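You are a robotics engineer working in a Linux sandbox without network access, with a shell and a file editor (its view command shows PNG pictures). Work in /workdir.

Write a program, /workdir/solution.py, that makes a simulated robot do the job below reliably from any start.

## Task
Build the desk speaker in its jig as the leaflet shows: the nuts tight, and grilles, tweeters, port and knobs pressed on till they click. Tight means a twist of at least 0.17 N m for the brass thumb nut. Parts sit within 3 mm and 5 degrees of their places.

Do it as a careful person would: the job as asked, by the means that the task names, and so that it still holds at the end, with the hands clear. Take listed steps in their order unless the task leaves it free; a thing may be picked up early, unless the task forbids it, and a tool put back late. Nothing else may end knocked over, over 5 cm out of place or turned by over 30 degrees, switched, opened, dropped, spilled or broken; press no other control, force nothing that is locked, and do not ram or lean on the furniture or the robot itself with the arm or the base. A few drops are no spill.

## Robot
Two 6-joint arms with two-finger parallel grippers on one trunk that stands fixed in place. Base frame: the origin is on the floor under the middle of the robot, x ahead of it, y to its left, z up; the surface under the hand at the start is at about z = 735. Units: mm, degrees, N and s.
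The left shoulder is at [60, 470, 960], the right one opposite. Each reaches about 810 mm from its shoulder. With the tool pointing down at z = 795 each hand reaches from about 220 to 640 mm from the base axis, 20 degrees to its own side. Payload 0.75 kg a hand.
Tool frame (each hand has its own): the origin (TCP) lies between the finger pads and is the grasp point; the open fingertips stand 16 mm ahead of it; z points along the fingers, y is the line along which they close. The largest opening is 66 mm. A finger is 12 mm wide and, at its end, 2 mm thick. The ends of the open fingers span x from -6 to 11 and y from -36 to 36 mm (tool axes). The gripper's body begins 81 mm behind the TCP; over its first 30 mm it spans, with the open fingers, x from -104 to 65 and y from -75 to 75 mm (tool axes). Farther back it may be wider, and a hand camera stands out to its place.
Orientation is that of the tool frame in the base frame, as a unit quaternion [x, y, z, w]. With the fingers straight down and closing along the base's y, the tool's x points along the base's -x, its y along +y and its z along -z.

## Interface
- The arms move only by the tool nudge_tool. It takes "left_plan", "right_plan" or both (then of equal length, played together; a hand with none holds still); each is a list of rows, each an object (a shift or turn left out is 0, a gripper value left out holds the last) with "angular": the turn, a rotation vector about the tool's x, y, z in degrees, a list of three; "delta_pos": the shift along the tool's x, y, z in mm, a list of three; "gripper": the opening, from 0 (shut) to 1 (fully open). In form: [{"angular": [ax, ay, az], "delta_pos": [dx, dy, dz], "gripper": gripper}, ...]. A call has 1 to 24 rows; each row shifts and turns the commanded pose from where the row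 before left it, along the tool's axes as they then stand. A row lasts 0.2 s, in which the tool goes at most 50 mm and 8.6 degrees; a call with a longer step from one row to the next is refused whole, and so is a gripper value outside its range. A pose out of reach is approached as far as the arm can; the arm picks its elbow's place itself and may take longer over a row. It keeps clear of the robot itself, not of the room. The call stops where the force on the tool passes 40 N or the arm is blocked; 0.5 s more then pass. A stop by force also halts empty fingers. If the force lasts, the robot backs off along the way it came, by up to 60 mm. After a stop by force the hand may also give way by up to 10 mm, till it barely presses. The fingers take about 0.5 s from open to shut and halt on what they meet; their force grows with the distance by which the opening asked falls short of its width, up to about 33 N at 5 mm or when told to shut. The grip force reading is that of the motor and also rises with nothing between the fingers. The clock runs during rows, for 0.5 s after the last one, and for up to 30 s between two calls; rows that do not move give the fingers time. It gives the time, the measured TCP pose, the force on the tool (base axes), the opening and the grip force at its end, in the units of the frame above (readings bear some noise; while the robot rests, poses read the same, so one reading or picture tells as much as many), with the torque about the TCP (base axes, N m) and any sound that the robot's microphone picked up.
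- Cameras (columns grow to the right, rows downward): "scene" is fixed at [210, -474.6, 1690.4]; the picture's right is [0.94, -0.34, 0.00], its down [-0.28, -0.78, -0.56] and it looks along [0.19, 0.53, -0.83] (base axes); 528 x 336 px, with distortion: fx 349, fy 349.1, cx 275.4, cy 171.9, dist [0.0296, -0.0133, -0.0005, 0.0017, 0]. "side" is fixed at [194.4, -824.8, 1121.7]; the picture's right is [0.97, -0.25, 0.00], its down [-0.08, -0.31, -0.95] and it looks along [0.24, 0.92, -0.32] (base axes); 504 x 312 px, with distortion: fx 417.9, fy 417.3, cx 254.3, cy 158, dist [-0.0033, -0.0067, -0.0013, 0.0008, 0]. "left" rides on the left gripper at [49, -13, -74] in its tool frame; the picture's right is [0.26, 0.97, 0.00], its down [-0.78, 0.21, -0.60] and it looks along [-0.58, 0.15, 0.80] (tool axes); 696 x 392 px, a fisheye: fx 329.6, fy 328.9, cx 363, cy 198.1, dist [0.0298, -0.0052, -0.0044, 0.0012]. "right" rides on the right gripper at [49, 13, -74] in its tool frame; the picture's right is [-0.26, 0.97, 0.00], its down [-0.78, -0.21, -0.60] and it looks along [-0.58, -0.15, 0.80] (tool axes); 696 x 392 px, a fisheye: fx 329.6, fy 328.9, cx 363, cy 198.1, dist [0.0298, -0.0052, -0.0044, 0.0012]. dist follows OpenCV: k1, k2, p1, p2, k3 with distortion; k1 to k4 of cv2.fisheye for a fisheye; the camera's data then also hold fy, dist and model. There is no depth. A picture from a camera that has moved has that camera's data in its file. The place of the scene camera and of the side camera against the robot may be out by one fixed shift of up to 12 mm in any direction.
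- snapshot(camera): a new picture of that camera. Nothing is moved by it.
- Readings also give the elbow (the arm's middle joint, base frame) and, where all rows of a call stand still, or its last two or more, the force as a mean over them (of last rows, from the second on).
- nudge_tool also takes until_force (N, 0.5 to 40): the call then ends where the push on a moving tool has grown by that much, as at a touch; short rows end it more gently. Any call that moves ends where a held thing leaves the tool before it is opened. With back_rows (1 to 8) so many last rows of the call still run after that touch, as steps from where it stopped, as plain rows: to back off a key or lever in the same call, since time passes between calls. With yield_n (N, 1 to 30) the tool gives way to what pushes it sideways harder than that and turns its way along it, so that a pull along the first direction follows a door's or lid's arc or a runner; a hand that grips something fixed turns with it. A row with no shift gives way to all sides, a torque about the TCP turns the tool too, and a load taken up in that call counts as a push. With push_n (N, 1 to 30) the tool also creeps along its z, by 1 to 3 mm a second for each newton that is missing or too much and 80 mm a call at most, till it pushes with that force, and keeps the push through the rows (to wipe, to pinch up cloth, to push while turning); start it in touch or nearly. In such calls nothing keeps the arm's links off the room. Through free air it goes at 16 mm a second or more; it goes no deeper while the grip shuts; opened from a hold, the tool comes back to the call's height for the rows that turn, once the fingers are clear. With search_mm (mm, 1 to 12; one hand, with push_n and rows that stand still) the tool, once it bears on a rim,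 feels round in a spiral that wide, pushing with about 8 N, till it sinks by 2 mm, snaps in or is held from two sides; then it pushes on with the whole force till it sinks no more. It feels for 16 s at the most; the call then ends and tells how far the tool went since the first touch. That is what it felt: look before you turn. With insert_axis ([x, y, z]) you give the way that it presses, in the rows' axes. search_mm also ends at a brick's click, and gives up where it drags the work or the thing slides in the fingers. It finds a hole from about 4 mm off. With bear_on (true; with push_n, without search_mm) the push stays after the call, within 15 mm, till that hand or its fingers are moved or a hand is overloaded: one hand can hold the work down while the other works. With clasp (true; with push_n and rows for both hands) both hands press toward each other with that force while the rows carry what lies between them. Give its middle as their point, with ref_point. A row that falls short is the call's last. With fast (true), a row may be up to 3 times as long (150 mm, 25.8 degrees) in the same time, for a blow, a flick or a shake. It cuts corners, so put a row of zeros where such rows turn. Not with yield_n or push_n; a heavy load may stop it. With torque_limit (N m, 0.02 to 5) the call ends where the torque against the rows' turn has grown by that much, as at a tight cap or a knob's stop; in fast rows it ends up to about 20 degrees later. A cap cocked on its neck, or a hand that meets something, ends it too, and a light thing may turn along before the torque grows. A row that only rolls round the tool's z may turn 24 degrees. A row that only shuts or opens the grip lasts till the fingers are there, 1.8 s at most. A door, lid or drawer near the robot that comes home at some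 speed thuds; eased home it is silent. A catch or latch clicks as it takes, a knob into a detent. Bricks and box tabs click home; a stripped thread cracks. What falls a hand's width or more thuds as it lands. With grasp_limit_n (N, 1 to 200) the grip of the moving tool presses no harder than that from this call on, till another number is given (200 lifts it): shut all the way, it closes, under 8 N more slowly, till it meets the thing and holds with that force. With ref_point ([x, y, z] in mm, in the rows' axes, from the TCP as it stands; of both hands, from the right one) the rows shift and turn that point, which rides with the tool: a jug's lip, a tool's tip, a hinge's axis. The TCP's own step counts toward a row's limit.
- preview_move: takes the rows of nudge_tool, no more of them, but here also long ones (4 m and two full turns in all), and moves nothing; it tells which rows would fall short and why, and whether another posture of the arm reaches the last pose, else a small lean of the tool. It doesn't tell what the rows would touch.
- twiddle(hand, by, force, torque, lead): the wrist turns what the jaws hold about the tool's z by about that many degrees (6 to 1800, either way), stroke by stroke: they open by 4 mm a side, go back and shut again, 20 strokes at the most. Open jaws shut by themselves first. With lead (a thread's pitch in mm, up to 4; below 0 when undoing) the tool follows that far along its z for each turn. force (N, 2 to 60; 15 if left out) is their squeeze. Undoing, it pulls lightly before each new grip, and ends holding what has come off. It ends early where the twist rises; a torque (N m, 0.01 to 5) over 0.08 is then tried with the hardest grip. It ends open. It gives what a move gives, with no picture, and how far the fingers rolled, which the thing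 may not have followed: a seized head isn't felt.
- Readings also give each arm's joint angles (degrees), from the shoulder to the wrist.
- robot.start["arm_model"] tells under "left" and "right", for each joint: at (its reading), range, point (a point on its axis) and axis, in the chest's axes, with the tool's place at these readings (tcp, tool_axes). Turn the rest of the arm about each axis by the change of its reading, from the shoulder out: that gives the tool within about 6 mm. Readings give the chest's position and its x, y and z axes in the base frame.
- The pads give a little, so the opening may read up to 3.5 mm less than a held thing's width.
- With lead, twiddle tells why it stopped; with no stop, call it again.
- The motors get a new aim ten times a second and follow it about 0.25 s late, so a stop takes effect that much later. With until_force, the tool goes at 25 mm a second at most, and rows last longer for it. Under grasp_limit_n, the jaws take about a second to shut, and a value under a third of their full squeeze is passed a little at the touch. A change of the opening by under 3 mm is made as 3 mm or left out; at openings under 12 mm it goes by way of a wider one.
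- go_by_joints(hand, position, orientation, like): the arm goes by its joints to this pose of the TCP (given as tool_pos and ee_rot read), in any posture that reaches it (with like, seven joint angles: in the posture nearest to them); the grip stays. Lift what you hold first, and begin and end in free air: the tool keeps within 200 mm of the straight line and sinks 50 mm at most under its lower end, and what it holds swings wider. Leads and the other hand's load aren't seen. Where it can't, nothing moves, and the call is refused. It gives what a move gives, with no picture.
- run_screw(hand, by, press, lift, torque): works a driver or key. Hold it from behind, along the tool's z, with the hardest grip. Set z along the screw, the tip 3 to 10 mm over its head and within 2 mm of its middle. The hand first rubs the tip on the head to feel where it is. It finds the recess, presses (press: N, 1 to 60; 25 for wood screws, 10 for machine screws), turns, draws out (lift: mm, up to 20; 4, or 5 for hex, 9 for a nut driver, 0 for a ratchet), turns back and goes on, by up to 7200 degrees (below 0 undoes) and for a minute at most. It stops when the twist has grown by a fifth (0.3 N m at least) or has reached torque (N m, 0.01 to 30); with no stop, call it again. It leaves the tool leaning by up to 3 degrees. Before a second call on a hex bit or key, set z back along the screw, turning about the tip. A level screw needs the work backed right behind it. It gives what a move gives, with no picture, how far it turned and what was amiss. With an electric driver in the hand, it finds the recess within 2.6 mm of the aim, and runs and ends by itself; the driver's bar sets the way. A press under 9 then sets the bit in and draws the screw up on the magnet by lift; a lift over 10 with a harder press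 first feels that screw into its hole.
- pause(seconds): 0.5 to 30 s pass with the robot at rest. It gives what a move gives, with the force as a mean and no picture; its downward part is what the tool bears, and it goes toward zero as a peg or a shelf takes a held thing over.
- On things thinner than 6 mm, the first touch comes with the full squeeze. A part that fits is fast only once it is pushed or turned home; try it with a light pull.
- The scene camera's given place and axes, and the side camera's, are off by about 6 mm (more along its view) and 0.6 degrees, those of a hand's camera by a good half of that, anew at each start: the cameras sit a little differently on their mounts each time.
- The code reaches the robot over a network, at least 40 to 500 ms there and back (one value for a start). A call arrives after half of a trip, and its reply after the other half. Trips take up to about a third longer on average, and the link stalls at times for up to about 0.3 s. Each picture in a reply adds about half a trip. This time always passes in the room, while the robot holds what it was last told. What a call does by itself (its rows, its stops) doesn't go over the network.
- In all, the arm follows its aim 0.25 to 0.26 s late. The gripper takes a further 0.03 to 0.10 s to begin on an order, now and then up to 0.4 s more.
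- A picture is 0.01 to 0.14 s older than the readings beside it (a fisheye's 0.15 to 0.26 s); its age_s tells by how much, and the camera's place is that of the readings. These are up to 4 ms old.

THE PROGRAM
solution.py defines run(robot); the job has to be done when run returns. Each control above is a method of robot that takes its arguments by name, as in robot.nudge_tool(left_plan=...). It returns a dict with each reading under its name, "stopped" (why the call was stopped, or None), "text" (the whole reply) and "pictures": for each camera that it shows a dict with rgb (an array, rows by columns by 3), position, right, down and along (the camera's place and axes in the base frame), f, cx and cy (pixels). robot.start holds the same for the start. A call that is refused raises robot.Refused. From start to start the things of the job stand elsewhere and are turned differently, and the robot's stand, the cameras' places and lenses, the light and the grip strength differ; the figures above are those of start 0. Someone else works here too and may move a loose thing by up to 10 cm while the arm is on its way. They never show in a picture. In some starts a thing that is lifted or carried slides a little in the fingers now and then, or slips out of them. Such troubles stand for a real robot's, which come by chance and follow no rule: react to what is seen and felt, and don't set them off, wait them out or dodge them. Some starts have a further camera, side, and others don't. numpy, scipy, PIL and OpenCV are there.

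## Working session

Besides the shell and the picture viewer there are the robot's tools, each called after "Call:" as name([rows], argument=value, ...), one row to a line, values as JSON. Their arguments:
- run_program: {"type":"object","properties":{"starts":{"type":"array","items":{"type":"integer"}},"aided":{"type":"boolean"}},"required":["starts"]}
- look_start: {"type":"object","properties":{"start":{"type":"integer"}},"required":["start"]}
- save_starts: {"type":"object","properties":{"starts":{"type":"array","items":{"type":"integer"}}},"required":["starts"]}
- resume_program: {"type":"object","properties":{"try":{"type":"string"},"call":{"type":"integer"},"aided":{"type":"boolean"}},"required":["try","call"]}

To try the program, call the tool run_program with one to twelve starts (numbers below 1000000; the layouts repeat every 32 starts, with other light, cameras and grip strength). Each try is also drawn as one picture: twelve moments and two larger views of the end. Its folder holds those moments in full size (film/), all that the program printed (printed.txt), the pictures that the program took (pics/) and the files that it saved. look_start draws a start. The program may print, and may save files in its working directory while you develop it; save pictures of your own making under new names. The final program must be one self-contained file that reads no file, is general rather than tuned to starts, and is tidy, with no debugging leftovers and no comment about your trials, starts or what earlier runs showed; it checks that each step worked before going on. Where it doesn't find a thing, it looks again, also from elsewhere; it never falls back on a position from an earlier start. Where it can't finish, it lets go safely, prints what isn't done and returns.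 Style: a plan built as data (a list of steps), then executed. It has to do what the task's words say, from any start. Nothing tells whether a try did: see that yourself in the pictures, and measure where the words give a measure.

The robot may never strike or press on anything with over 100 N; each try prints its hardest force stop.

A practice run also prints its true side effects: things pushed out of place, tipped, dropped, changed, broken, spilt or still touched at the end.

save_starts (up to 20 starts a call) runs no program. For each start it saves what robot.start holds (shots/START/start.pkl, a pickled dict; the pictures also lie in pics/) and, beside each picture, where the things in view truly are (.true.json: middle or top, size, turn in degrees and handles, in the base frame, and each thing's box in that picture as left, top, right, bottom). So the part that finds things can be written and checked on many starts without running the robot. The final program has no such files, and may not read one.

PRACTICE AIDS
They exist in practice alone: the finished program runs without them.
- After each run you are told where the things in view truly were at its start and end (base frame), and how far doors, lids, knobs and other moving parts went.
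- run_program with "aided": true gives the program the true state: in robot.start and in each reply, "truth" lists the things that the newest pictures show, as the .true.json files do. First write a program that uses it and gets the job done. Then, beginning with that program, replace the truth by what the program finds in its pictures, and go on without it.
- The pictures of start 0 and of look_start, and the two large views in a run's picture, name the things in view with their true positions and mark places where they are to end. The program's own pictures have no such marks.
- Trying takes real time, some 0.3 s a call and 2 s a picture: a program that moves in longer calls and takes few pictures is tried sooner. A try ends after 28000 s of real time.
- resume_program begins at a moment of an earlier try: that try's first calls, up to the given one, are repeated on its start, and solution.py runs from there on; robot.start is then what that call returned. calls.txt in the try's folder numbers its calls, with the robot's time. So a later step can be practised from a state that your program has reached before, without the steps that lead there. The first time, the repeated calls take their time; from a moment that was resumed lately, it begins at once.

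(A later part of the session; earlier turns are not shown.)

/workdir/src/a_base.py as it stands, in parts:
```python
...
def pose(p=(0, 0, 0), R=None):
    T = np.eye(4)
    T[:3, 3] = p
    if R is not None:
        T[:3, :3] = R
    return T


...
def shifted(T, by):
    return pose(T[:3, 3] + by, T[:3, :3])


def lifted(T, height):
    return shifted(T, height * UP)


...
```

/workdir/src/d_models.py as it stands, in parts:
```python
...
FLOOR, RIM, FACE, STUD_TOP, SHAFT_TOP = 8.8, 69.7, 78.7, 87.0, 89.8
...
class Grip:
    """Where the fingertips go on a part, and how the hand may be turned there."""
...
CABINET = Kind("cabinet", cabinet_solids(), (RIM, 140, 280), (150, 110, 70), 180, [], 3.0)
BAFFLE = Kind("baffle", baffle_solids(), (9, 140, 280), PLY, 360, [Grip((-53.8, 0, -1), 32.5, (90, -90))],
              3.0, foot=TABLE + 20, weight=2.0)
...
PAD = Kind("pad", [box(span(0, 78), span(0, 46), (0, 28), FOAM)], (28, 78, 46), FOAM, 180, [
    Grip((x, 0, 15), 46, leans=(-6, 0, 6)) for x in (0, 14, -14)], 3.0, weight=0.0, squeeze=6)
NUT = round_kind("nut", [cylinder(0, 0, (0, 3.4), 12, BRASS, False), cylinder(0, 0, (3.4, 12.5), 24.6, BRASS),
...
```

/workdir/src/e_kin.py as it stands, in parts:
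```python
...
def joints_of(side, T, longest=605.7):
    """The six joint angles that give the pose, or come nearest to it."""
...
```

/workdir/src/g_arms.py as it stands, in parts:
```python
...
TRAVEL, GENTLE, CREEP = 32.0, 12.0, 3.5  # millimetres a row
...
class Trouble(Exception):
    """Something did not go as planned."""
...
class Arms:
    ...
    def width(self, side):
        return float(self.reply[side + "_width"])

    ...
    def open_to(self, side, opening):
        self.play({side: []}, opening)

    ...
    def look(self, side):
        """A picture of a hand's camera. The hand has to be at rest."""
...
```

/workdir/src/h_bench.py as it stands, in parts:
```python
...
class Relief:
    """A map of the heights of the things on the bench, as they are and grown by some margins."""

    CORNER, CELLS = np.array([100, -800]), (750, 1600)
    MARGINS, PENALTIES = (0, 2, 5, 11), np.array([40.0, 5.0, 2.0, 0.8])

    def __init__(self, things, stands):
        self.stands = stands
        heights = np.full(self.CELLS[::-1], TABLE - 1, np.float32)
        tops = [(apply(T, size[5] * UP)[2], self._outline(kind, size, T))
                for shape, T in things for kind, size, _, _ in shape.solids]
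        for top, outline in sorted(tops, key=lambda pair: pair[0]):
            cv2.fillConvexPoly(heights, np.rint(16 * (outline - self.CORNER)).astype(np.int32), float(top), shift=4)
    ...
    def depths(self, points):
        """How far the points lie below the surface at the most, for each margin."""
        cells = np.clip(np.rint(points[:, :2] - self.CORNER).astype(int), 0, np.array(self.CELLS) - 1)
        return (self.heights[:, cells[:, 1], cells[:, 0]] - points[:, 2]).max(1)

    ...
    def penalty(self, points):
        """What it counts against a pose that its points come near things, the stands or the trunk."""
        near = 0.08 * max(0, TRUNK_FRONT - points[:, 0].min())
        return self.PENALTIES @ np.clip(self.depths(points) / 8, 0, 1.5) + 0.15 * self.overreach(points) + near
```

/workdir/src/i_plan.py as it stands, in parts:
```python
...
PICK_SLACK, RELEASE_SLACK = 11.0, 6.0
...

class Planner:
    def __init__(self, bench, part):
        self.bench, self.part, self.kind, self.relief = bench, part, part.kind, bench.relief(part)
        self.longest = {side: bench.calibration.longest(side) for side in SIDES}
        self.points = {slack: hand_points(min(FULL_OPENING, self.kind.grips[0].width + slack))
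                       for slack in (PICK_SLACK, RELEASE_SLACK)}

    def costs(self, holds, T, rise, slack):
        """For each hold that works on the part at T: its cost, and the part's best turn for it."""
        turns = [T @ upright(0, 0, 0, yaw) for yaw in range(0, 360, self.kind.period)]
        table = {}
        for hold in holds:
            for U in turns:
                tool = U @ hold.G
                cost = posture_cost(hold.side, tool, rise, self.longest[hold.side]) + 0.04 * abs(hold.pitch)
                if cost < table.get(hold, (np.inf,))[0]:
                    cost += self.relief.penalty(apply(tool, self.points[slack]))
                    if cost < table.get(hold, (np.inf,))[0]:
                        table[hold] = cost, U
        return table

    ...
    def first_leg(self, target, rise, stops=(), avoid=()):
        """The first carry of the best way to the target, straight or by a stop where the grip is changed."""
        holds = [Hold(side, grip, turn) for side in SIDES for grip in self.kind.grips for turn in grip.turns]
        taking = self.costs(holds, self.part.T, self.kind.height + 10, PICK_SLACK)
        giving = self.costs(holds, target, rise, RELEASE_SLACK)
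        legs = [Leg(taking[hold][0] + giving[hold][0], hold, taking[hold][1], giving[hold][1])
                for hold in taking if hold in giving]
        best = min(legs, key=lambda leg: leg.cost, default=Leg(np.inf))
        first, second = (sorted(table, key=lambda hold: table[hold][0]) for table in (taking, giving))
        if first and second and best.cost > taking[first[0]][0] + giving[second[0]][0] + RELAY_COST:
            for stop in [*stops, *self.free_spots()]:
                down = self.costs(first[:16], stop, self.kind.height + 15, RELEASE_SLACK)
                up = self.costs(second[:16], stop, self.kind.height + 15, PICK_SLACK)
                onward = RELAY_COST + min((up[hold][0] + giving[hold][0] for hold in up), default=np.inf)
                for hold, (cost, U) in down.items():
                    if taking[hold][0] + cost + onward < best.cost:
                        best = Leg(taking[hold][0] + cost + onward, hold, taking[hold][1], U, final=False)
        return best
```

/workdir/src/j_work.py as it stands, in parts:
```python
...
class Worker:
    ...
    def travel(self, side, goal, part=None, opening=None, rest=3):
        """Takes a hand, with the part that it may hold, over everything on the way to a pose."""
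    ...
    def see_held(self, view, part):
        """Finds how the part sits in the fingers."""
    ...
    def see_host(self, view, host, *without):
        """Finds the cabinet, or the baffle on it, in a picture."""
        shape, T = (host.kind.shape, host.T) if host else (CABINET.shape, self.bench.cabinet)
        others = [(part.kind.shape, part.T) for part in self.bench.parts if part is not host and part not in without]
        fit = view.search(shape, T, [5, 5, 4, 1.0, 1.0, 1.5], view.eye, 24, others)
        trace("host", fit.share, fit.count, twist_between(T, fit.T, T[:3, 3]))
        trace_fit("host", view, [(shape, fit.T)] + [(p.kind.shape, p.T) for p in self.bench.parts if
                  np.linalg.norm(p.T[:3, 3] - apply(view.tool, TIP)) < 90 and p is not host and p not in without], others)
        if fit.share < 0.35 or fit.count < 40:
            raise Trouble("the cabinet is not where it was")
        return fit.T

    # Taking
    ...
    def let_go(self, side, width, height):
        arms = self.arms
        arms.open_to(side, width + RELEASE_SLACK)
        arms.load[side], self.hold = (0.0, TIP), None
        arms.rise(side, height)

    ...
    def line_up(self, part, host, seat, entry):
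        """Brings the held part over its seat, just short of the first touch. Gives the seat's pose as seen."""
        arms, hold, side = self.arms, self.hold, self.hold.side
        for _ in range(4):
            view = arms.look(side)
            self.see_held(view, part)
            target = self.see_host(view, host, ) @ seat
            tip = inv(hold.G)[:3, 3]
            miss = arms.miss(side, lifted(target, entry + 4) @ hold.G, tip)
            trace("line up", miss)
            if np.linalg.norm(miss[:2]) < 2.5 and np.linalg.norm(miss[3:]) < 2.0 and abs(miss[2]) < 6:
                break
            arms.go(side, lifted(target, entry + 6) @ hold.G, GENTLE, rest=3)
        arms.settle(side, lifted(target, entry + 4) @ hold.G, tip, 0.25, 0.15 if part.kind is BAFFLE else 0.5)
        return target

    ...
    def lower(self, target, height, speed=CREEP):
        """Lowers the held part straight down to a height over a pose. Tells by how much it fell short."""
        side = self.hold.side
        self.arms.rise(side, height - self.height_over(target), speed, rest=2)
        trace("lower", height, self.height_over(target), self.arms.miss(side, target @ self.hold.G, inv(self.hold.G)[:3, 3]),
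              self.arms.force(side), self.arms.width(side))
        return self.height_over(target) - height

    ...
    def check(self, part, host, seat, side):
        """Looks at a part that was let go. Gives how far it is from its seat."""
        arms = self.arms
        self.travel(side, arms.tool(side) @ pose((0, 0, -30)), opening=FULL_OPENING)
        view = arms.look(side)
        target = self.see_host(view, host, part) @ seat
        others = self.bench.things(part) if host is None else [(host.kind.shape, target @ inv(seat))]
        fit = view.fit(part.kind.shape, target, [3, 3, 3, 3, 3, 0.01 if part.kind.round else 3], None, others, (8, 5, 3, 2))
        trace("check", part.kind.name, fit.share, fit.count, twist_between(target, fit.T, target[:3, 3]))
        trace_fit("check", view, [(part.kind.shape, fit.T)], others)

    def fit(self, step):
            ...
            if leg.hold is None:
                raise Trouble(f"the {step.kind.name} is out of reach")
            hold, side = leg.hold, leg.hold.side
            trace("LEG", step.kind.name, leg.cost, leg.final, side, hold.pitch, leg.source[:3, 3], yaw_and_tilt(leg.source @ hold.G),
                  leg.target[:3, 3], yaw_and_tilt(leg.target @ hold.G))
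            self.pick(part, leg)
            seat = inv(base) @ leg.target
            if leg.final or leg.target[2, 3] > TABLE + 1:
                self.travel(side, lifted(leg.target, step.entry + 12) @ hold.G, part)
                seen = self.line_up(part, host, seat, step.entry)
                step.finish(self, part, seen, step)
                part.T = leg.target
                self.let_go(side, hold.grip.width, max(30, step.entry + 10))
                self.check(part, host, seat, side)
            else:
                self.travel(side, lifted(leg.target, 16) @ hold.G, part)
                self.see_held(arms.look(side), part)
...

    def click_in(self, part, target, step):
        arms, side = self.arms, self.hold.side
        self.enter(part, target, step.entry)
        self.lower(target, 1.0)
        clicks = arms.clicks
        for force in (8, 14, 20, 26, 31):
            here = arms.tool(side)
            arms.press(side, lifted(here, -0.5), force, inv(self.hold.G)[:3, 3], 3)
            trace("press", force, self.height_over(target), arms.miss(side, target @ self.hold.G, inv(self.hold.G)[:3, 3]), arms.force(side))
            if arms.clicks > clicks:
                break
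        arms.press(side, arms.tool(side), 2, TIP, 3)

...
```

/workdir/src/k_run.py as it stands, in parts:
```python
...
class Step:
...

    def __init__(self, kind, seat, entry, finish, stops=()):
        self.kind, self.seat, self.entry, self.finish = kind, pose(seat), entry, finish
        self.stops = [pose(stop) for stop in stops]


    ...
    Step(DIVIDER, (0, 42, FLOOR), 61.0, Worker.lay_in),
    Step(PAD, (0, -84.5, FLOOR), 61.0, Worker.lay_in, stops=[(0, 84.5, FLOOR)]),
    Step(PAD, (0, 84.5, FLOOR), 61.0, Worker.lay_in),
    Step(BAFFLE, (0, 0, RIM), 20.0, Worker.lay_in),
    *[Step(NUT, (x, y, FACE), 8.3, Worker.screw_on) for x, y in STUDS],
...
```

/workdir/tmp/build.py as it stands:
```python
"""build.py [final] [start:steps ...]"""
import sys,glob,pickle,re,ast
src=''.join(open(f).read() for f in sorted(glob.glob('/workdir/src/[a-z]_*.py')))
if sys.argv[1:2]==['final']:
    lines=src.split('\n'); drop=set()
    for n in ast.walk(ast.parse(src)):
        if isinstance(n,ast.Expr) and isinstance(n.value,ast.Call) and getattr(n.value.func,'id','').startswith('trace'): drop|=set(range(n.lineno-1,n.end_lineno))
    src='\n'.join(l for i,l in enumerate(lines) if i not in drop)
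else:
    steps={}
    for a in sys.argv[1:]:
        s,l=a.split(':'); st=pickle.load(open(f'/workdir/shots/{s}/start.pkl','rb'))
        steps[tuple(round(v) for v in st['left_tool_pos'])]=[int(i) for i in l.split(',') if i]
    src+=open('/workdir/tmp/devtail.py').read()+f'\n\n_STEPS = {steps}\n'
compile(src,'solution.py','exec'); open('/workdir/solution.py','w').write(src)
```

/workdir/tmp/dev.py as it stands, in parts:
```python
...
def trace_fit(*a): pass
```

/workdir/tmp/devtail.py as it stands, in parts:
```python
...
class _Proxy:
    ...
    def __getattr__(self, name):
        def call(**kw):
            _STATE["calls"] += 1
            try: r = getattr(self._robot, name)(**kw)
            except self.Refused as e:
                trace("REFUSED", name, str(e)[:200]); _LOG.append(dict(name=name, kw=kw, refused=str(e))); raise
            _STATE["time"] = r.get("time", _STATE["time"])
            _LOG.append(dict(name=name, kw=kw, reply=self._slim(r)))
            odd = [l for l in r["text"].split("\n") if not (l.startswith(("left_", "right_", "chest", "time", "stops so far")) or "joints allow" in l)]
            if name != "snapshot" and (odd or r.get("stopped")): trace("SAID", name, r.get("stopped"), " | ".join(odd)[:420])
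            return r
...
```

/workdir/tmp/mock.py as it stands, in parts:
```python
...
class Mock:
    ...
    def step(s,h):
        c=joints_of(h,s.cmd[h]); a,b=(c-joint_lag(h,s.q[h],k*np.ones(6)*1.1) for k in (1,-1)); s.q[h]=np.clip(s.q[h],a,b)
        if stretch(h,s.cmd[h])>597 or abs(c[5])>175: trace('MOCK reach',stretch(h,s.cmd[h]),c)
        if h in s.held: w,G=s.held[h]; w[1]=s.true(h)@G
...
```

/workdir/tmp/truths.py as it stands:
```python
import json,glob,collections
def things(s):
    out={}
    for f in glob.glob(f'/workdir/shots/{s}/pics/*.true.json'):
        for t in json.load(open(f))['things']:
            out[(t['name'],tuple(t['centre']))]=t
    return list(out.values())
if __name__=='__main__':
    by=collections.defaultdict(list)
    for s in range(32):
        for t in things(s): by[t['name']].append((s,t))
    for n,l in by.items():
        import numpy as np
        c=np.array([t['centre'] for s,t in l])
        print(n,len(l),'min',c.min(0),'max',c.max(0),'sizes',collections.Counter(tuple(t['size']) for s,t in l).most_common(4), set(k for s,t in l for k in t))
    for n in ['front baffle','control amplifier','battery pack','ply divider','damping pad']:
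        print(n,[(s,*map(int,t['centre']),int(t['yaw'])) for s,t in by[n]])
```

```bash
cd /workdir/tmp; sed -i 's/if not (l.startswith(("left_"/if l and not (l.startswith(("left_"/' devtail.py; grep -v "places\|kind\|SAID" /tmp/mock/trace.txt | cut -c1-200 | grep -A14 "LEG baffle" ; grep  "LEG" /tmp/mock/trace.txt | cut -c1-200; grep "MOCK" /tmp/mock/trace.txt | head -5;  grep -B2 -A8 "miss" /tmp/mock/trace.txt | grep -v SAID | sed -n 5,14p
```

```text
143 248s LEG baffle 10.08 True left -30 [410.5 257.9 755.0] (89.90 [-0.00 30.0 0.00]) [479.7 -70.5 804.0] (89.92 [0.00 30.0 -0.00])
146 256s sight baffle 1.00 200 0.83 [-1.24 0.21 -0.50 0.10 -0.02 0.00]
147 259s miss [0.06 -0.08 -0.27 -0.01 -0.01 0.05]
148 260s down [0.04 -0.16 -0.02 -0.02 0.08 0.03]
149 261s shut 31.50 0 [0.04 -0.16 -0.02 -0.02 0.08 0.03]
153 268s held baffle 1.00 78 [0.04 -0.02 -0.13 0.05 -0.01 0.07]
153 268s host 0.00 0 [-0.00 0.00 0.00 0.00 0.00 0.00]
155 271s LEG nut 74.69 True right 24 [494.5 -268.7 735.0] (105.00 [-0.00 -24.0 -0.00]) [429.8 49.6 813.0] (74.92 [-0.00 -24.0 -0.00])
158 281s sight nut 0.99 97 0.97 [-0.58 0.47 0.03 -0.02 -0.00 0.00]
159 283s miss [-0.46 -0.01 -0.81 -0.01 0.13 -0.02]
160 285s down [-0.08 0.09 0.24 -0.01 0.06 0.04]
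161 286s shut 23.60 0 [-0.08 0.09 0.24 -0.01 0.06 0.04]
166 294s held nut 0.11 7 [-1.03 -1.63 -2.80 -0.81 -2.98 0.33]
166 294s host 1.00 64 [0.50 1.75 -1.28 0.06 -0.05 0.04]
166 294s line up [-0.18 1.16 -11.2 -0.14 0.10 0.09]
18 36s LEG battery 9.41 True right 8 [357.0 43.2 735.0] (-6.87 [9.03 -7.93 -0.00]) [453.7 -70.4 743.1] (89.29 [9.03 -7.93 -0.00])
40 71s LEG amplifier 2.01 True right 8 [335.7 -33.6 735.0] (-45.97 [0.00 -8.00 0.00]) [508.7 -70.5 743.1] (59.92 [-0.00 -8.00 -0.00])
60 105s LEG divider 11.10 False left 32 [592.1 184.3 740.0] (-90.09 [0.00 -32.0 0.00]) [479.7 -28.5 743.1] (-0.08 [0.00 -32.0 -0.00])
85 147s LEG divider 1.85 True right 16 [479.7 -28.5 743.1] (-0.08 [0.00 -16.0 -0.00]) [479.6 -112.5 743.1] (-0.08 [0.00 -16.0 -0.00])
107 184s LEG pad 76.88 False left 0 [543.5 386.4 735.0] (-14.14 [6.00 -0.00 -0.00]) [289.7 40.0 735.0] (-90.00 [6.00 -0.00 -0.00])
122 210s LEG pad 71.85 True right 0 [289.7 40.0 735.0] (90.00 [6.00 -0.00 -0.00]) [479.5 -155.0 743.1] (-0.08 [6.00 -0.00 -0.00])
143 248s LEG baffle 10.08 True left -30 [410.5 257.9 755.0] (89.90 [-0.00 30.0 0.00]) [479.7 -70.5 804.0] (89.92 [0.00 30.0 -0.00])
155 271s LEG nut 74.69 True right 24 [494.5 -268.7 735.0] (105.00 [-0.00 -24.0 -0.00]) [429.8 49.6 813.0] (74.92 [-0.00 -24.0 -0.00])
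213 324s LEG driver 73.65 True right 16 [585.0 -457.8 735.0] (75.00 [0.00 -16.0 0.00]) [461.8 7.57 792.0] (44.92 [-0.00 -16.0 -0.00])
--
31 59s host 0.99 607 [0.04 0.05 0.22 -0.00 0.04 0.00]
31 59s line up [-0.72 -1.05 -4.49 -0.35 0.14 0.04]
31 59s miss [-0.72 -1.05 -4.49 -0.35 0.14 0.04]
32 60s miss [0.15 -0.09 -0.06 -0.02 -0.02 0.02]
33 62s lower 3.00 3.14 [0.52 -0.60 -3.14 -0.09 -0.09 0.07] [0.00 0.00 0.00] 36.00
34 64s lower -2.00 -2.08 [0.49 -0.58 2.08 -0.08 -0.09 0.10] [0.00 0.00 0.00] 36.00
--
43 78s sight amplifier 0.97 463 0.93 [0.03 -0.09 0.34 0.03 -0.00 -0.10]
44 80s miss [-0.05 -0.42 -0.95 -0.13 0.06 0.01]
```

```bash
cd /workdir/tmp; python3 - <<'E'
from dev import *
L=pickle.load(open('/tmp/mock/log.pkl','rb')); L=[l for l in L if 'name' in l]
for i in range(27,34):
    l=L[i]
    if l['name']=='snapshot': continue
    r=l['reply']; T=pose(r['right_tool_pos'],Rotation.from_quat(r['right_ee_rot']).as_matrix()); print(i+1,joints_of('right',T),T[:3,3],[np.round(x.get('delta_pos',0),2).tolist() for x in l['kw']['right_plan']][:4])
E
```

```text
28 [ 40.85  55.64  52.56   9.34  73.91 -50.2 ] [463.  -80.4 789.3] [[1.35, 0.59, 7.72], [0.62, -0.82, 12.42], [2.14, -2.32, 18.62], [1.41, -1.56, 12.41]]
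30 [ 40.85  56.02  52.97   9.38  73.03 -50.43] [462.9 -80.5 783.5] [[-0.17, -0.72, -0.41], [0.91, -0.16, 4.11], [-1.58, 2.0, 2.51], 0]
32 [ 40.89  56.44  53.02   9.25  72.89 -50.4 ] [462.1 -81.3 779.1] [[0.67, 0.04, 2.2], [0.67, 0.04, 2.21], 0]
33 [ 40.91  57.26  53.09   9.41  72.02 -50.56] [461.7 -80.8 770.7] [[0.08, -0.11, 0.94], [0.17, -0.22, 1.88], [-1.06, 0.74, 2.81], [0.18, -0.24, 1.87]]
34 [ 40.91  57.77  53.12   9.44  71.48 -50.66] [461.7 -80.8 765.5] [[0.08, -0.11, 0.84], [0.16, -0.21, 1.69], [0.16, -0.21, 1.69], [0.08, -0.11, 0.84]]
```

```bash
cd /workdir; python3 - <<'E'
p='/workdir/src/j_work.py'; s=open(p).read()
s=s.replace('''        if fit.share < 0.35 or fit.count < 40:
            raise Trouble("the cabinet is not where it was")
        return fit.T
''','''        return fit.T if fit.share > 0.35 and fit.count > 40 else None
''')
s=s.replace('''        for _ in range(4):
            view = arms.look(side)
            self.see_held(view, part)
            target = self.see_host(view, host, ) @ seat
''','''        target = None
        for _ in range(4):
            view = arms.look(side)
            self.see_held(view, part)
            seen = self.see_host(view, host)
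            if seen is not None and (target is None or part.kind is not BAFFLE):
                target = seen @ seat
            if target is None:
                raise Trouble("the cabinet is not where it was")
''')
s=s.replace('''        target = self.see_host(view, host, part) @ seat
''','''        seen = self.see_host(view, host, part)
        target = ((host.T if host else self.bench.cabinet) if seen is None else seen) @ seat
''')
s=s.replace("self.travel(side, lifted(leg.target, step.entry + 12) @ hold.G, part)","self.travel(side, shifted(leg.target, (step.aside, 0, step.entry + 9)) @ hold.G, part)")
s=s.replace('''    def click_in(self''','''    def drop_in(self, part, target, step):
        self.lower(target, 7, 2 * CREEP)

    def click_in(self''')
s=s.replace("arms.open_to(side, width + RELEASE_SLACK)","arms.open_to(side, max(width + 2, arms.width(side) + RELEASE_SLACK))")
open(p,'w').write(s)
p='/workdir/src/k_run.py'; s=open(p).read()
s=s.replace("finish, stops=()):","finish, stops=(), aside=0.0):").replace("        self.stops = [pose(stop) for stop in stops]","        self.stops, self.aside = [pose(stop) for stop in stops], aside")
s=s.replace("20.0, Worker.lay_in)","20.0, Worker.lay_in, aside=42.0)").replace("84.5, FLOOR), 61.0, Worker.lay_in","84.5, FLOOR), 61.0, Worker.drop_in")
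open(p,'w').write(s)
p='/workdir/src/i_plan.py'; s=open(p).read()
s=s.replace("0.04 * abs(hold.pitch)","0.05 * max(hold.pitch, -2 * hold.pitch)")
open(p,'w').write(s)
p='/workdir/src/d_models.py'; s=open(p).read()
s=s.replace("Grip((x, 0, 15), 46, leans=(-6, 0, 6))","Grip((x, 0, 17), 46, leans=(-3, 0, 3))").replace("32.5, (90, -90))]","32.5, (90, -90), pitches=(0, 8, 16, 24, 30))]")
open(p,'w').write(s)
p='/workdir/src/h_bench.py'; s=open(p).read()
s=s.replace("np.clip(self.depths(points) / 8, 0, 1.5)","np.clip(self.depths(points) / 8, 0, 5) ** 0.5")
s=s.replace("np.array([40.0, 5.0, 2.0, 0.8])","np.array([20.0, 3.0, 1.2, 0.5])")
open(p,'w').write(s)
E
cd tmp; python3 build.py 16:4,6,9,14,17 ; timeout 560 python3 mock.py 16; grep  "LEG\|line up\|host\|held" /tmp/mock/trace.txt | cut -c1-200;  python3 build.py 0:0,1,2,3,4,5,6 16:0,1,2,3,4,5,6 5:0,1,2,3,4,5,6 9:6,7,9 23:6,11,13,15,16 2:1,6,18,19,15
```

```text
the pad is out of reach
robot 221 s, real 68 s, 156 calls
baffle [ 0.52 -1.45 67.9 ] -0.1 0.4
nut [ -49.74 -121.29   81.7 ] -145.2 0.4
tweeter [ -19.61 -105.54  -65.19] 13.5 13.1
18 36s LEG baffle 13.98 True left 30 [410.5 257.9 755.0] (-90.10 [0.00 -30.0 0.00]) [479.7 -70.5 804.0] (-90.08 [-0.00 -30.0 -0.00])
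29 58s held baffle 1.00 160 [-0.02 0.08 -0.07 0.05 -0.04 -0.02]
29 58s host 0.98 164 [0.69 -0.18 0.06 -0.08 -0.16 -0.03]
29 58s line up [-36.6 -4.51 -12.1 0.81 0.25 -0.06]
31 60s held baffle 1.00 160 [0.00 0.00 0.00 0.00 -0.00 0.00]
31 60s host 0.00 0 [-0.00 0.00 0.00 0.00 0.00 0.00]
31 60s line up [-1.35 2.42 -6.95 0.70 0.42 0.08]
33 62s held baffle 1.00 160 [0.00 0.00 0.00 0.00 -0.00 0.00]
33 62s host 0.00 0 [-0.00 0.00 0.00 0.00 0.00 0.00]
33 62s line up [-1.11 0.76 -4.74 0.29 0.29 -0.13]
43 77s host 0.19 173 [-9.93 -13.8 6.38 -2.07 1.59 -0.17]
43 77s LEG nut 0.21 True right 0 [494.5 -268.7 735.0] (75.00 [0.00 0.00 0.00]) [429.5 -190.4 813.0] (29.92 [0.00 0.00 0.00])
53 96s held nut 1.00 60 [0.08 0.28 -0.23 0.01 -0.10 0.00]
53 96s host 0.72 131 [0.43 -1.49 -1.49 -0.29 -0.27 -0.12]
53 96s line up [0.16 -1.59 -7.79 -0.34 -0.21 -0.09]
55 98s held nut 1.00 60 [0.00 0.01 -0.01 -0.02 0.01 -0.00]
55 98s host 0.73 128 [0.43 -1.50 -1.41 -0.24 -0.27 -0.12]
55 98s line up [-0.47 -0.24 -3.21 -0.01 0.09 -0.03]
98 124s host 0.70 227 [-0.73 -1.44 -0.64 -0.38 -0.46 -0.15]
98 124s LEG grille 0.56 True right 0 [582.4 -536.5 735.0] (-90.00 [0.00 0.00 0.00]) [461.5 -148.4 813.0] (44.92 [0.00 0.00 -0.00])
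110 147s held grille 0.95 141 [0.09 -0.37 -0.15 0.06 -0.03 -0.00]
110 147s host 0.99 172 [0.54 -1.37 -1.50 -0.31 -0.23 -0.11]
110 147s line up [-0.37 -1.12 -7.73 -0.37 -0.10 -0.13]
112 148s held grille 0.93 139 [-0.00 -0.01 -0.01 0.04 -0.00 0.00]
112 148s host 1.00 171 [0.52 -1.40 -1.59 -0.32 -0.30 -0.11]
112 148s line up [-0.57 -0.19 -3.44 -0.06 0.10 0.02]
127 173s host 0.70 57 [0.32 -1.58 -1.39 -0.26 -0.19 -0.08]
127 173s LEG tweeter 0.60 True right 0 [470.4 -425.7 735.0] (0.00 [0.00 0.00 0.00]) [517.5 -148.5 802.0] (14.92 [0.00 0.00 -0.00])
139 193s held tweeter 0.90 106 [0.09 -0.02 -0.14 0.02 -0.17 -0.00]
139 193s host 0.96 90 [0.70 -1.18 -1.62 -0.34 -0.31 -0.12]
139 193s line up [-0.03 -1.33 -7.62 -0.47 0.05 -0.11]
141 195s held tweeter 0.91 107 [0.00 0.00 -0.00 -0.01 0.00 -0.00]
141 195s host 0.97 83 [0.69 -1.15 -1.55 -0.36 -0.19 -0.15]
141 195s line up [-0.61 -0.16 -3.64 -0.15 0.21 -0.01]
156 221s host 0.86 6 [0.54 -0.06 0.03 0.01 -0.23 -0.26]
```

```bash
cd /workdir; python3 - <<'E'
p='/workdir/src/i_plan.py'; s=open(p).read()
s=s.replace('''        first, second = (sorted(table, key=lambda hold: table[hold][0]) for table in (taking, giving))
''','''        first, second = shortlist(taking), shortlist(giving)
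''').replace("first[:16]","first").replace("second[:16]","second")
s=s.replace('''class Planner:''','''def shortlist(table):
    """The two cheapest holds for each arm and pitch, the cheapest first."""
    holds = []
    for hold in sorted(table, key=lambda hold: table[hold][0]):
        if sum((other.side, other.pitch) == (hold.side, hold.pitch) for other in holds) < 2:
            holds.append(hold)
    return holds


class Planner:''')
open(p,'w').write(s)
p='/workdir/src/j_work.py'; s=open(p).read()
s=s.replace('''        seen = self.see_host(view, host, part)
        target = ((host.T if host else self.bench.cabinet) if seen is None else seen) @ seat
''','''        seen = None if part.kind is BAFFLE else self.see_host(view, host, part)
        target = part.T if seen is None else seen @ seat
''')
s=s.replace('''        trace_fit("check", view, [(part.kind.shape, fit.T)], others)
''','''        trace_fit("check", view, [(part.kind.shape, fit.T)], others)
''')
open(p,'w').write(s)
E
cd tmp; python3 build.py 16:4 ; timeout 560 python3 mock.py 16; grep  "LEG" /tmp/mock/trace.txt | cut -c1-200;  python3 build.py 0:0,1,2,3,4,5,6 16:0,1,2,3,4,5,6 5:0,1,2,3,4,5,6 9:6,7,9 23:6,11,13,15,16 2:1,6,18,19,15
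```

```text
robot 102 s, real 41 s, 53 calls
pad [ -0.21 -84.47  15.87] -179.9 0.1
18 36s LEG pad 13.03 False left 24 [544.8 296.4 735.0] (5.24 [3.09 -24.0 -0.00]) [289.7 -160.0 735.0] (-90.64 [3.09 -24.0 -0.00])
33 65s LEG pad 2.38 True right 0 [289.7 -160.0 735.0] (90.00 [-3.00 0.00 -0.00]) [479.5 -155.0 743.1] (-0.08 [-3.00 0.00 0.00])
```

Call:
run_program(starts=[0,16,5,9,23,2])

```text
start 0: the program ran to its end; ended at 491 s after 298 calls; force stops 0; side effects: none; picture: runs/008_start0/film.png
truly, at the start (base frame, mm): battery pack middle [319.0, 266.0, 744.0], turned 20.0 degrees; control amplifier middle [321.0, 65.0, 775.0], turned -80.0 degrees; ply divider middle [548.0, 385.0, 770.0], turned -90.0 degrees; damping pad middle [545.0, 579.0, 749.0], turned 102.0 degrees; ply divider middle [592.0, 385.0, 770.0], turned -90.0 degrees; damping pad middle [541.0, 491.0, 749.0], turned -81.0 degrees; front baffle middle [410.0, 458.0, 759.0], turned -90.0 degrees; full range driver middle [528.0, -330.0, 751.0], turned -145.0 degrees; full range driver middle [341.0, -150.0, 751.0], turned -66.0 degrees; brass thumb nut middle [355.0, -9.0, 741.0], turned -10.0 degrees; brass thumb nut middle [402.0, -45.0, 741.0], turned -98.0 degrees; brass thumb nut middle [403.0, -278.0, 741.0], turned 38.0 degrees; brass thumb nut middle [344.0, -84.0, 741.0], turned -163.0 degrees; driver grille middle [301.0, -252.0, 742.0], turned -19.0 degrees; driver grille middle [458.0, -125.0, 742.0], turned 176.0 degrees; small tweeter middle [500.0, -223.0, 747.0], turned -67.0 degrees
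truly, at the end (base frame, mm): battery pack middle [332.0, 187.0, 744.0], turned 39.0 degrees; control amplifier middle [511.0, 131.0, 784.0], turned -89.0 degrees; ply divider middle [482.0, 63.0, 790.0], turned 49.0 degrees; damping pad middle [475.0, 217.0, 758.0], turned 92.0 degrees; ply divider middle [479.0, 171.0, 774.0], turned 0.0 degrees; damping pad middle [502.0, 44.0, 791.0], turned -90.0 degrees; front baffle middle [481.0, 132.0, 828.0], turned -88.0 degrees; full range driver middle [528.0, -330.0, 751.0], turned -145.0 degrees; full range driver middle [341.0, -150.0, 751.0], turned -66.0 degrees; brass thumb nut middle [355.0, -9.0, 741.0], turned -10.0 degrees; brass thumb nut middle [402.0, -45.0, 741.0], turned -98.0 degrees; brass thumb nut middle [403.0, -278.0, 741.0], turned 38.0 degrees; brass thumb nut middle [344.0, -84.0, 741.0], turned -163.0 degrees; driver grille middle [301.0, -252.0, 742.0], turned -19.0 degrees; driver grille middle [458.0, -125.0, 742.0], turned 176.0 degrees; small tweeter middle [500.0, -223.0, 747.0], turned -67.0 degrees
the fingers missed the battery
the baffle does not go in
robot 491 s, real 1506 s, 298 calls

start 16: the program ran to its end; ended at 522 s after 296 calls; force stops 1, the hardest at 40 N; side effects: none; picture: runs/008_start16/film.png
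truly, at the start (base frame, mm): battery pack middle [357.0, 44.0, 744.0], turned -6.0 degrees; control amplifier middle [336.0, -33.0, 775.0], turned 164.0 degrees; ply divider middle [548.0, 185.0, 770.0], turned -90.0 degrees; damping pad middle [544.0, 387.0, 749.0], turned -104.0 degrees; ply divider middle [592.0, 185.0, 770.0], turned -90.0 degrees; damping pad middle [545.0, 297.0, 749.0], turned -84.0 degrees; front baffle middle [410.0, 258.0, 759.0], turned -90.0 degrees; full range driver middle [586.0, -457.0, 751.0], turned -72.0 degrees; full range driver middle [374.0, -366.0, 751.0], turned 37.0 degrees; brass thumb nut middle [353.0, -125.0, 741.0], turned 148.0 degrees; brass thumb nut middle [495.0, -268.0, 741.0], turned -100.0 degrees; brass thumb nut middle [515.0, -418.0, 741.0], turned 60.0 degrees; brass thumb nut middle [451.0, -381.0, 741.0], turned 143.0 degrees; driver grille middle [328.0, -512.0, 742.0], turned 7.0 degrees; driver grille middle [583.0, -536.0, 742.0], turned 2.0 degrees; small tweeter middle [349.0, -263.0, 747.0], turned 156.0 degrees
truly, at the end (base frame, mm): battery pack middle [454.0, -69.0, 753.0], turned 90.0 degrees; control amplifier middle [525.0, -64.0, 790.0], turned -90.0 degrees; ply divider middle [548.0, 185.0, 770.0], turned -90.0 degrees; damping pad middle [485.0, -154.0, 758.0], turned 89.0 degrees; ply divider middle [478.0, -28.0, 819.0], turned -9.0 degrees; damping pad middle [484.0, 16.0, 758.0], turned -91.0 degrees; front baffle middle [411.0, 258.0, 759.0], turned -89.0 degrees; full range driver middle [586.0, -457.0, 751.0], turned -72.0 degrees; full range driver middle [374.0, -366.0, 751.0], turned 37.0 degrees; brass thumb nut middle [353.0, -125.0, 741.0], turned 148.0 degrees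; brass thumb nut middle [495.0, -268.0, 741.0], turned -100.0 degrees; brass thumb nut middle [515.0, -418.0, 741.0], turned 60.0 degrees; brass thumb nut middle [451.0, -381.0, 741.0], turned 143.0 degrees; driver grille middle [328.0, -512.0, 742.0], turned 7.0 degrees; driver grille middle [583.0, -536.0, 742.0], turned 2.0 degrees; small tweeter middle [349.0, -263.0, 747.0], turned 156.0 degrees
the amplifier does not go in
the divider is not where it was
the divider is not where it was
robot 522 s, real 1298 s, 296 calls

start 5: the program ran to its end; ended at 434 s after 246 calls; force stops 0; side effects: none; picture: runs/008_start5/film.png
truly, at the start (base frame, mm): battery pack middle [395.0, 128.0, 744.0], turned 147.0 degrees; control amplifier middle [344.0, 0.0, 775.0], turned 95.0 degrees; ply divider middle [598.0, 285.0, 770.0], turned -90.0 degrees; damping pad middle [612.0, 474.0, 749.0], turned 99.0 degrees; ply divider middle [642.0, 285.0, 770.0], turned -90.0 degrees; damping pad middle [603.0, 395.0, 749.0], turned -79.0 degrees; front baffle middle [460.0, 358.0, 759.0], turned -90.0 degrees; full range driver middle [417.0, -80.0, 751.0], turned -93.0 degrees; full range driver middle [484.0, -206.0, 751.0], turned 82.0 degrees; brass thumb nut middle [429.0, 62.0, 741.0], turned -2.0 degrees; brass thumb nut middle [577.0, -216.0, 741.0], turned -62.0 degrees; brass thumb nut middle [422.0, 9.0, 741.0], turned 76.0 degrees; brass thumb nut middle [511.0, -270.0, 741.0], turned 51.0 degrees; driver grille middle [394.0, -161.0, 742.0], turned 25.0 degrees; driver grille middle [604.0, -392.0, 742.0], turned -176.0 degrees; small tweeter middle [454.0, -334.0, 747.0], turned 25.0 degrees
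truly, at the end (base frame, mm): battery pack middle [405.0, 63.0, 744.0], turned -133.0 degrees; control amplifier middle [562.0, 28.0, 784.0], turned -91.0 degrees; ply divider middle [545.0, -43.0, 779.0], turned 1.0 degrees; damping pad middle [529.0, 121.0, 758.0], turned 100.0 degrees; ply divider middle [528.0, 33.0, 767.0], turned 63.0 degrees; damping pad middle [510.0, -57.0, 777.0], turned 90.0 degrees; front baffle middle [531.0, 29.0, 814.0], turned -90.0 degrees; full range driver middle [417.0, -80.0, 751.0], turned -93.0 degrees; full range driver middle [484.0, -206.0, 751.0], turned 82.0 degrees; brass thumb nut middle [391.0, 14.0, 741.0], turned -16.0 degrees; brass thumb nut middle [577.0, -216.0, 741.0], turned -62.0 degrees; brass thumb nut middle [421.0, -3.0, 741.0], turned 64.0 degrees; brass thumb nut middle [511.0, -270.0, 741.0], turned 51.0 degrees; driver grille middle [394.0, -161.0, 742.0], turned 25.0 degrees; driver grille middle [604.0, -392.0, 742.0], turned -176.0 degrees; small tweeter middle [454.0, -334.0, 747.0], turned 25.0 degrees
the left arm was stopped on its way
robot 433 s, real 1243 s, 246 calls

start 9: the program ran to its end; ended at 710 s after 113 calls; force stops 0; side effects: none; picture: runs/008_start9/film.png
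truly, at the start (base frame, mm): battery pack middle [320.0, 463.0, 744.0], turned -139.0 degrees; control amplifier middle [593.0, 73.0, 775.0], turned -102.0 degrees; ply divider middle [548.0, 335.0, 770.0], turned -90.0 degrees; damping pad middle [541.0, 523.0, 749.0], turned -90.0 degrees; ply divider middle [592.0, 335.0, 770.0], turned -90.0 degrees; damping pad middle [577.0, 447.0, 749.0], turned -83.0 degrees; front baffle middle [410.0, 408.0, 759.0], turned -90.0 degrees; full range driver middle [544.0, -336.0, 751.0], turned -102.0 degrees; full range driver middle [471.0, -227.0, 751.0], turned 106.0 degrees; brass thumb nut middle [353.0, 60.0, 741.0], turned -54.0 degrees; brass thumb nut middle [320.0, 166.0, 741.0], turned 4.0 degrees; brass thumb nut middle [355.0, -147.0, 741.0], turned 131.0 degrees; brass thumb nut middle [294.0, -174.0, 741.0], turned -108.0 degrees; driver grille middle [441.0, -112.0, 742.0], turned 103.0 degrees; driver grille middle [384.0, -391.0, 742.0], turned -66.0 degrees; small tweeter middle [369.0, -87.0, 747.0], turned -83.0 degrees
truly, at the end (base frame, mm): battery pack middle [320.0, 463.0, 744.0], turned -139.0 degrees; control amplifier middle [593.0, 73.0, 775.0], turned -102.0 degrees; ply divider middle [548.0, 335.0, 770.0], turned -90.0 degrees; damping pad middle [541.0, 523.0, 749.0], turned -90.0 degrees; ply divider middle [592.0, 335.0, 770.0], turned -90.0 degrees; damping pad middle [577.0, 447.0, 749.0], turned -83.0 degrees; front baffle middle [480.0, 81.0, 809.0], turned -90.0 degrees; full range driver middle [544.0, -336.0, 751.0], turned -102.0 degrees; full range driver middle [471.0, -227.0, 751.0], turned 106.0 degrees; brass thumb nut middle [388.0, 101.0, 741.0], turned -59.0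 degrees; brass thumb nut middle [320.0, 166.0, 741.0], turned 4.0 degrees; brass thumb nut middle [430.0, -39.0, 824.0], turned -86.0 degrees; brass thumb nut middle [294.0, -174.0, 741.0], turned -108.0 degrees; driver grille middle [441.0, -112.0, 742.0], turned 103.0 degrees; driver grille middle [384.0, -391.0, 742.0], turned -66.0 degrees; small tweeter middle [369.0, -87.0, 747.0], turned -83.0 degrees
the nut is not where it was
robot 709 s, real 2475 s, 113 calls

start 23: the program ran to its end; ended at 478 s after 275 calls; force stops 1, the hardest at 40 N; side effects: none; picture: runs/008_start23/film.png
truly, at the start (base frame, mm): battery pack middle [250.0, 385.0, 744.0], turned -81.0 degrees; control amplifier middle [308.0, 62.0, 775.0], turned 124.0 degrees; ply divider middle [498.0, 335.0, 770.0], turned -90.0 degrees; damping pad middle [518.0, 540.0, 749.0], turned -86.0 degrees; ply divider middle [542.0, 335.0, 770.0], turned -90.0 degrees; damping pad middle [510.0, 454.0, 749.0], turned -105.0 degrees; front baffle middle [360.0, 408.0, 759.0], turned -90.0 degrees; full range driver middle [424.0, -163.0, 751.0], turned 40.0 degrees; full range driver middle [541.0, -375.0, 751.0], turned 151.0 degrees; brass thumb nut middle [288.0, 178.0, 741.0], turned 4.0 degrees; brass thumb nut middle [532.0, 152.0, 741.0], turned -160.0 degrees; brass thumb nut middle [301.0, -278.0, 741.0], turned -32.0 degrees; brass thumb nut middle [276.0, -121.0, 741.0], turned -69.0 degrees; driver grille middle [522.0, -172.0, 742.0], turned -120.0 degrees; driver grille middle [417.0, -379.0, 742.0], turned -135.0 degrees; small tweeter middle [348.0, -146.0, 747.0], turned -40.0 degrees
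truly, at the end (base frame, mm): battery pack middle [250.0, 385.0, 744.0], turned -81.0 degrees; control amplifier middle [308.0, 62.0, 775.0], turned 124.0 degrees; ply divider middle [498.0, 335.0, 770.0], turned -90.0 degrees; damping pad middle [518.0, 540.0, 749.0], turned -86.0 degrees; ply divider middle [542.0, 335.0, 770.0], turned -90.0 degrees; damping pad middle [510.0, 454.0, 749.0], turned -105.0 degrees; front baffle middle [431.0, 78.0, 809.0], turned -90.0 degrees; full range driver middle [414.0, 157.0, 807.0], turned 72.0 degrees; full range driver middle [541.0, -375.0, 751.0], turned 151.0 degrees; brass thumb nut middle [288.0, 178.0, 741.0], turned 4.0 degrees; brass thumb nut middle [532.0, 152.0, 741.0], turned -160.0 degrees; brass thumb nut middle [301.0, -278.0, 741.0], turned -32.0 degrees; brass thumb nut middle [276.0, -121.0, 741.0], turned -69.0 degrees; driver grille middle [413.0, 156.0, 822.0], turned -73.0 degrees; driver grille middle [417.0, -379.0, 742.0], turned -135.0 degrees; small tweeter middle [469.0, 156.0, 816.0], turned 21.0 degrees
the fingers missed the port
robot 478 s, real 1476 s, 275 calls

start 2: the program ran to its end; ended at 445 s after 252 calls; force stops 1, the hardest at 40 N; side effects: none; picture: runs/008_start2/film.png
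truly, at the start (base frame, mm): battery pack middle [338.0, 158.0, 744.0], turned 105.0 degrees; control amplifier middle [370.0, 28.0, 775.0], turned -17.0 degrees; ply divider middle [598.0, 335.0, 770.0], turned -90.0 degrees; damping pad middle [621.0, 547.0, 749.0], turned -29.0 degrees; ply divider middle [642.0, 335.0, 770.0], turned -90.0 degrees; damping pad middle [615.0, 444.0, 749.0], turned -81.0 degrees; front baffle middle [460.0, 408.0, 759.0], turned -90.0 degrees; full range driver middle [334.0, -217.0, 751.0], turned 80.0 degrees; full range driver middle [584.0, -315.0, 751.0], turned 88.0 degrees; brass thumb nut middle [646.0, 79.0, 741.0], turned 171.0 degrees; brass thumb nut middle [418.0, 156.0, 741.0], turned 8.0 degrees; brass thumb nut middle [469.0, -174.0, 741.0], turned 83.0 degrees; brass thumb nut middle [396.0, -267.0, 741.0], turned 4.0 degrees; driver grille middle [609.0, -122.0, 742.0], turned 170.0 degrees; driver grille middle [366.0, -338.0, 742.0], turned -122.0 degrees; small tweeter middle [470.0, -102.0, 747.0], turned -143.0 degrees
truly, at the end (base frame, mm): battery pack middle [338.0, 158.0, 744.0], turned 105.0 degrees; control amplifier middle [416.0, 69.0, 775.0], turned -84.0 degrees; ply divider middle [598.0, 335.0, 770.0], turned -90.0 degrees; damping pad middle [621.0, 547.0, 749.0], turned -29.0 degrees; ply divider middle [642.0, 335.0, 770.0], turned -90.0 degrees; damping pad middle [615.0, 444.0, 749.0], turned -81.0 degrees; front baffle middle [531.0, 79.0, 809.0], turned -90.0 degrees; full range driver middle [334.0, -217.0, 751.0], turned 80.0 degrees; full range driver middle [584.0, -315.0, 751.0], turned 88.0 degrees; brass thumb nut middle [418.0, 156.0, 741.0], turned 8.0 degrees; brass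 thumb nut middle [469.0, -174.0, 741.0], turned 83.0 degrees; brass thumb nut middle [396.0, -267.0, 741.0], turned 4.0 degrees; driver grille middle [609.0, -122.0, 742.0], turned 170.0 degrees; driver grille middle [366.0, -338.0, 742.0], turned -122.0 degrees; small tweeter middle [470.0, -102.0, 747.0], turned -143.0 degrees; small tweeter middle [375.0, -86.0, 747.0], turned -123.0 degrees
the fingers missed the port
robot 445 s, real 1214 s, 252 calls
```

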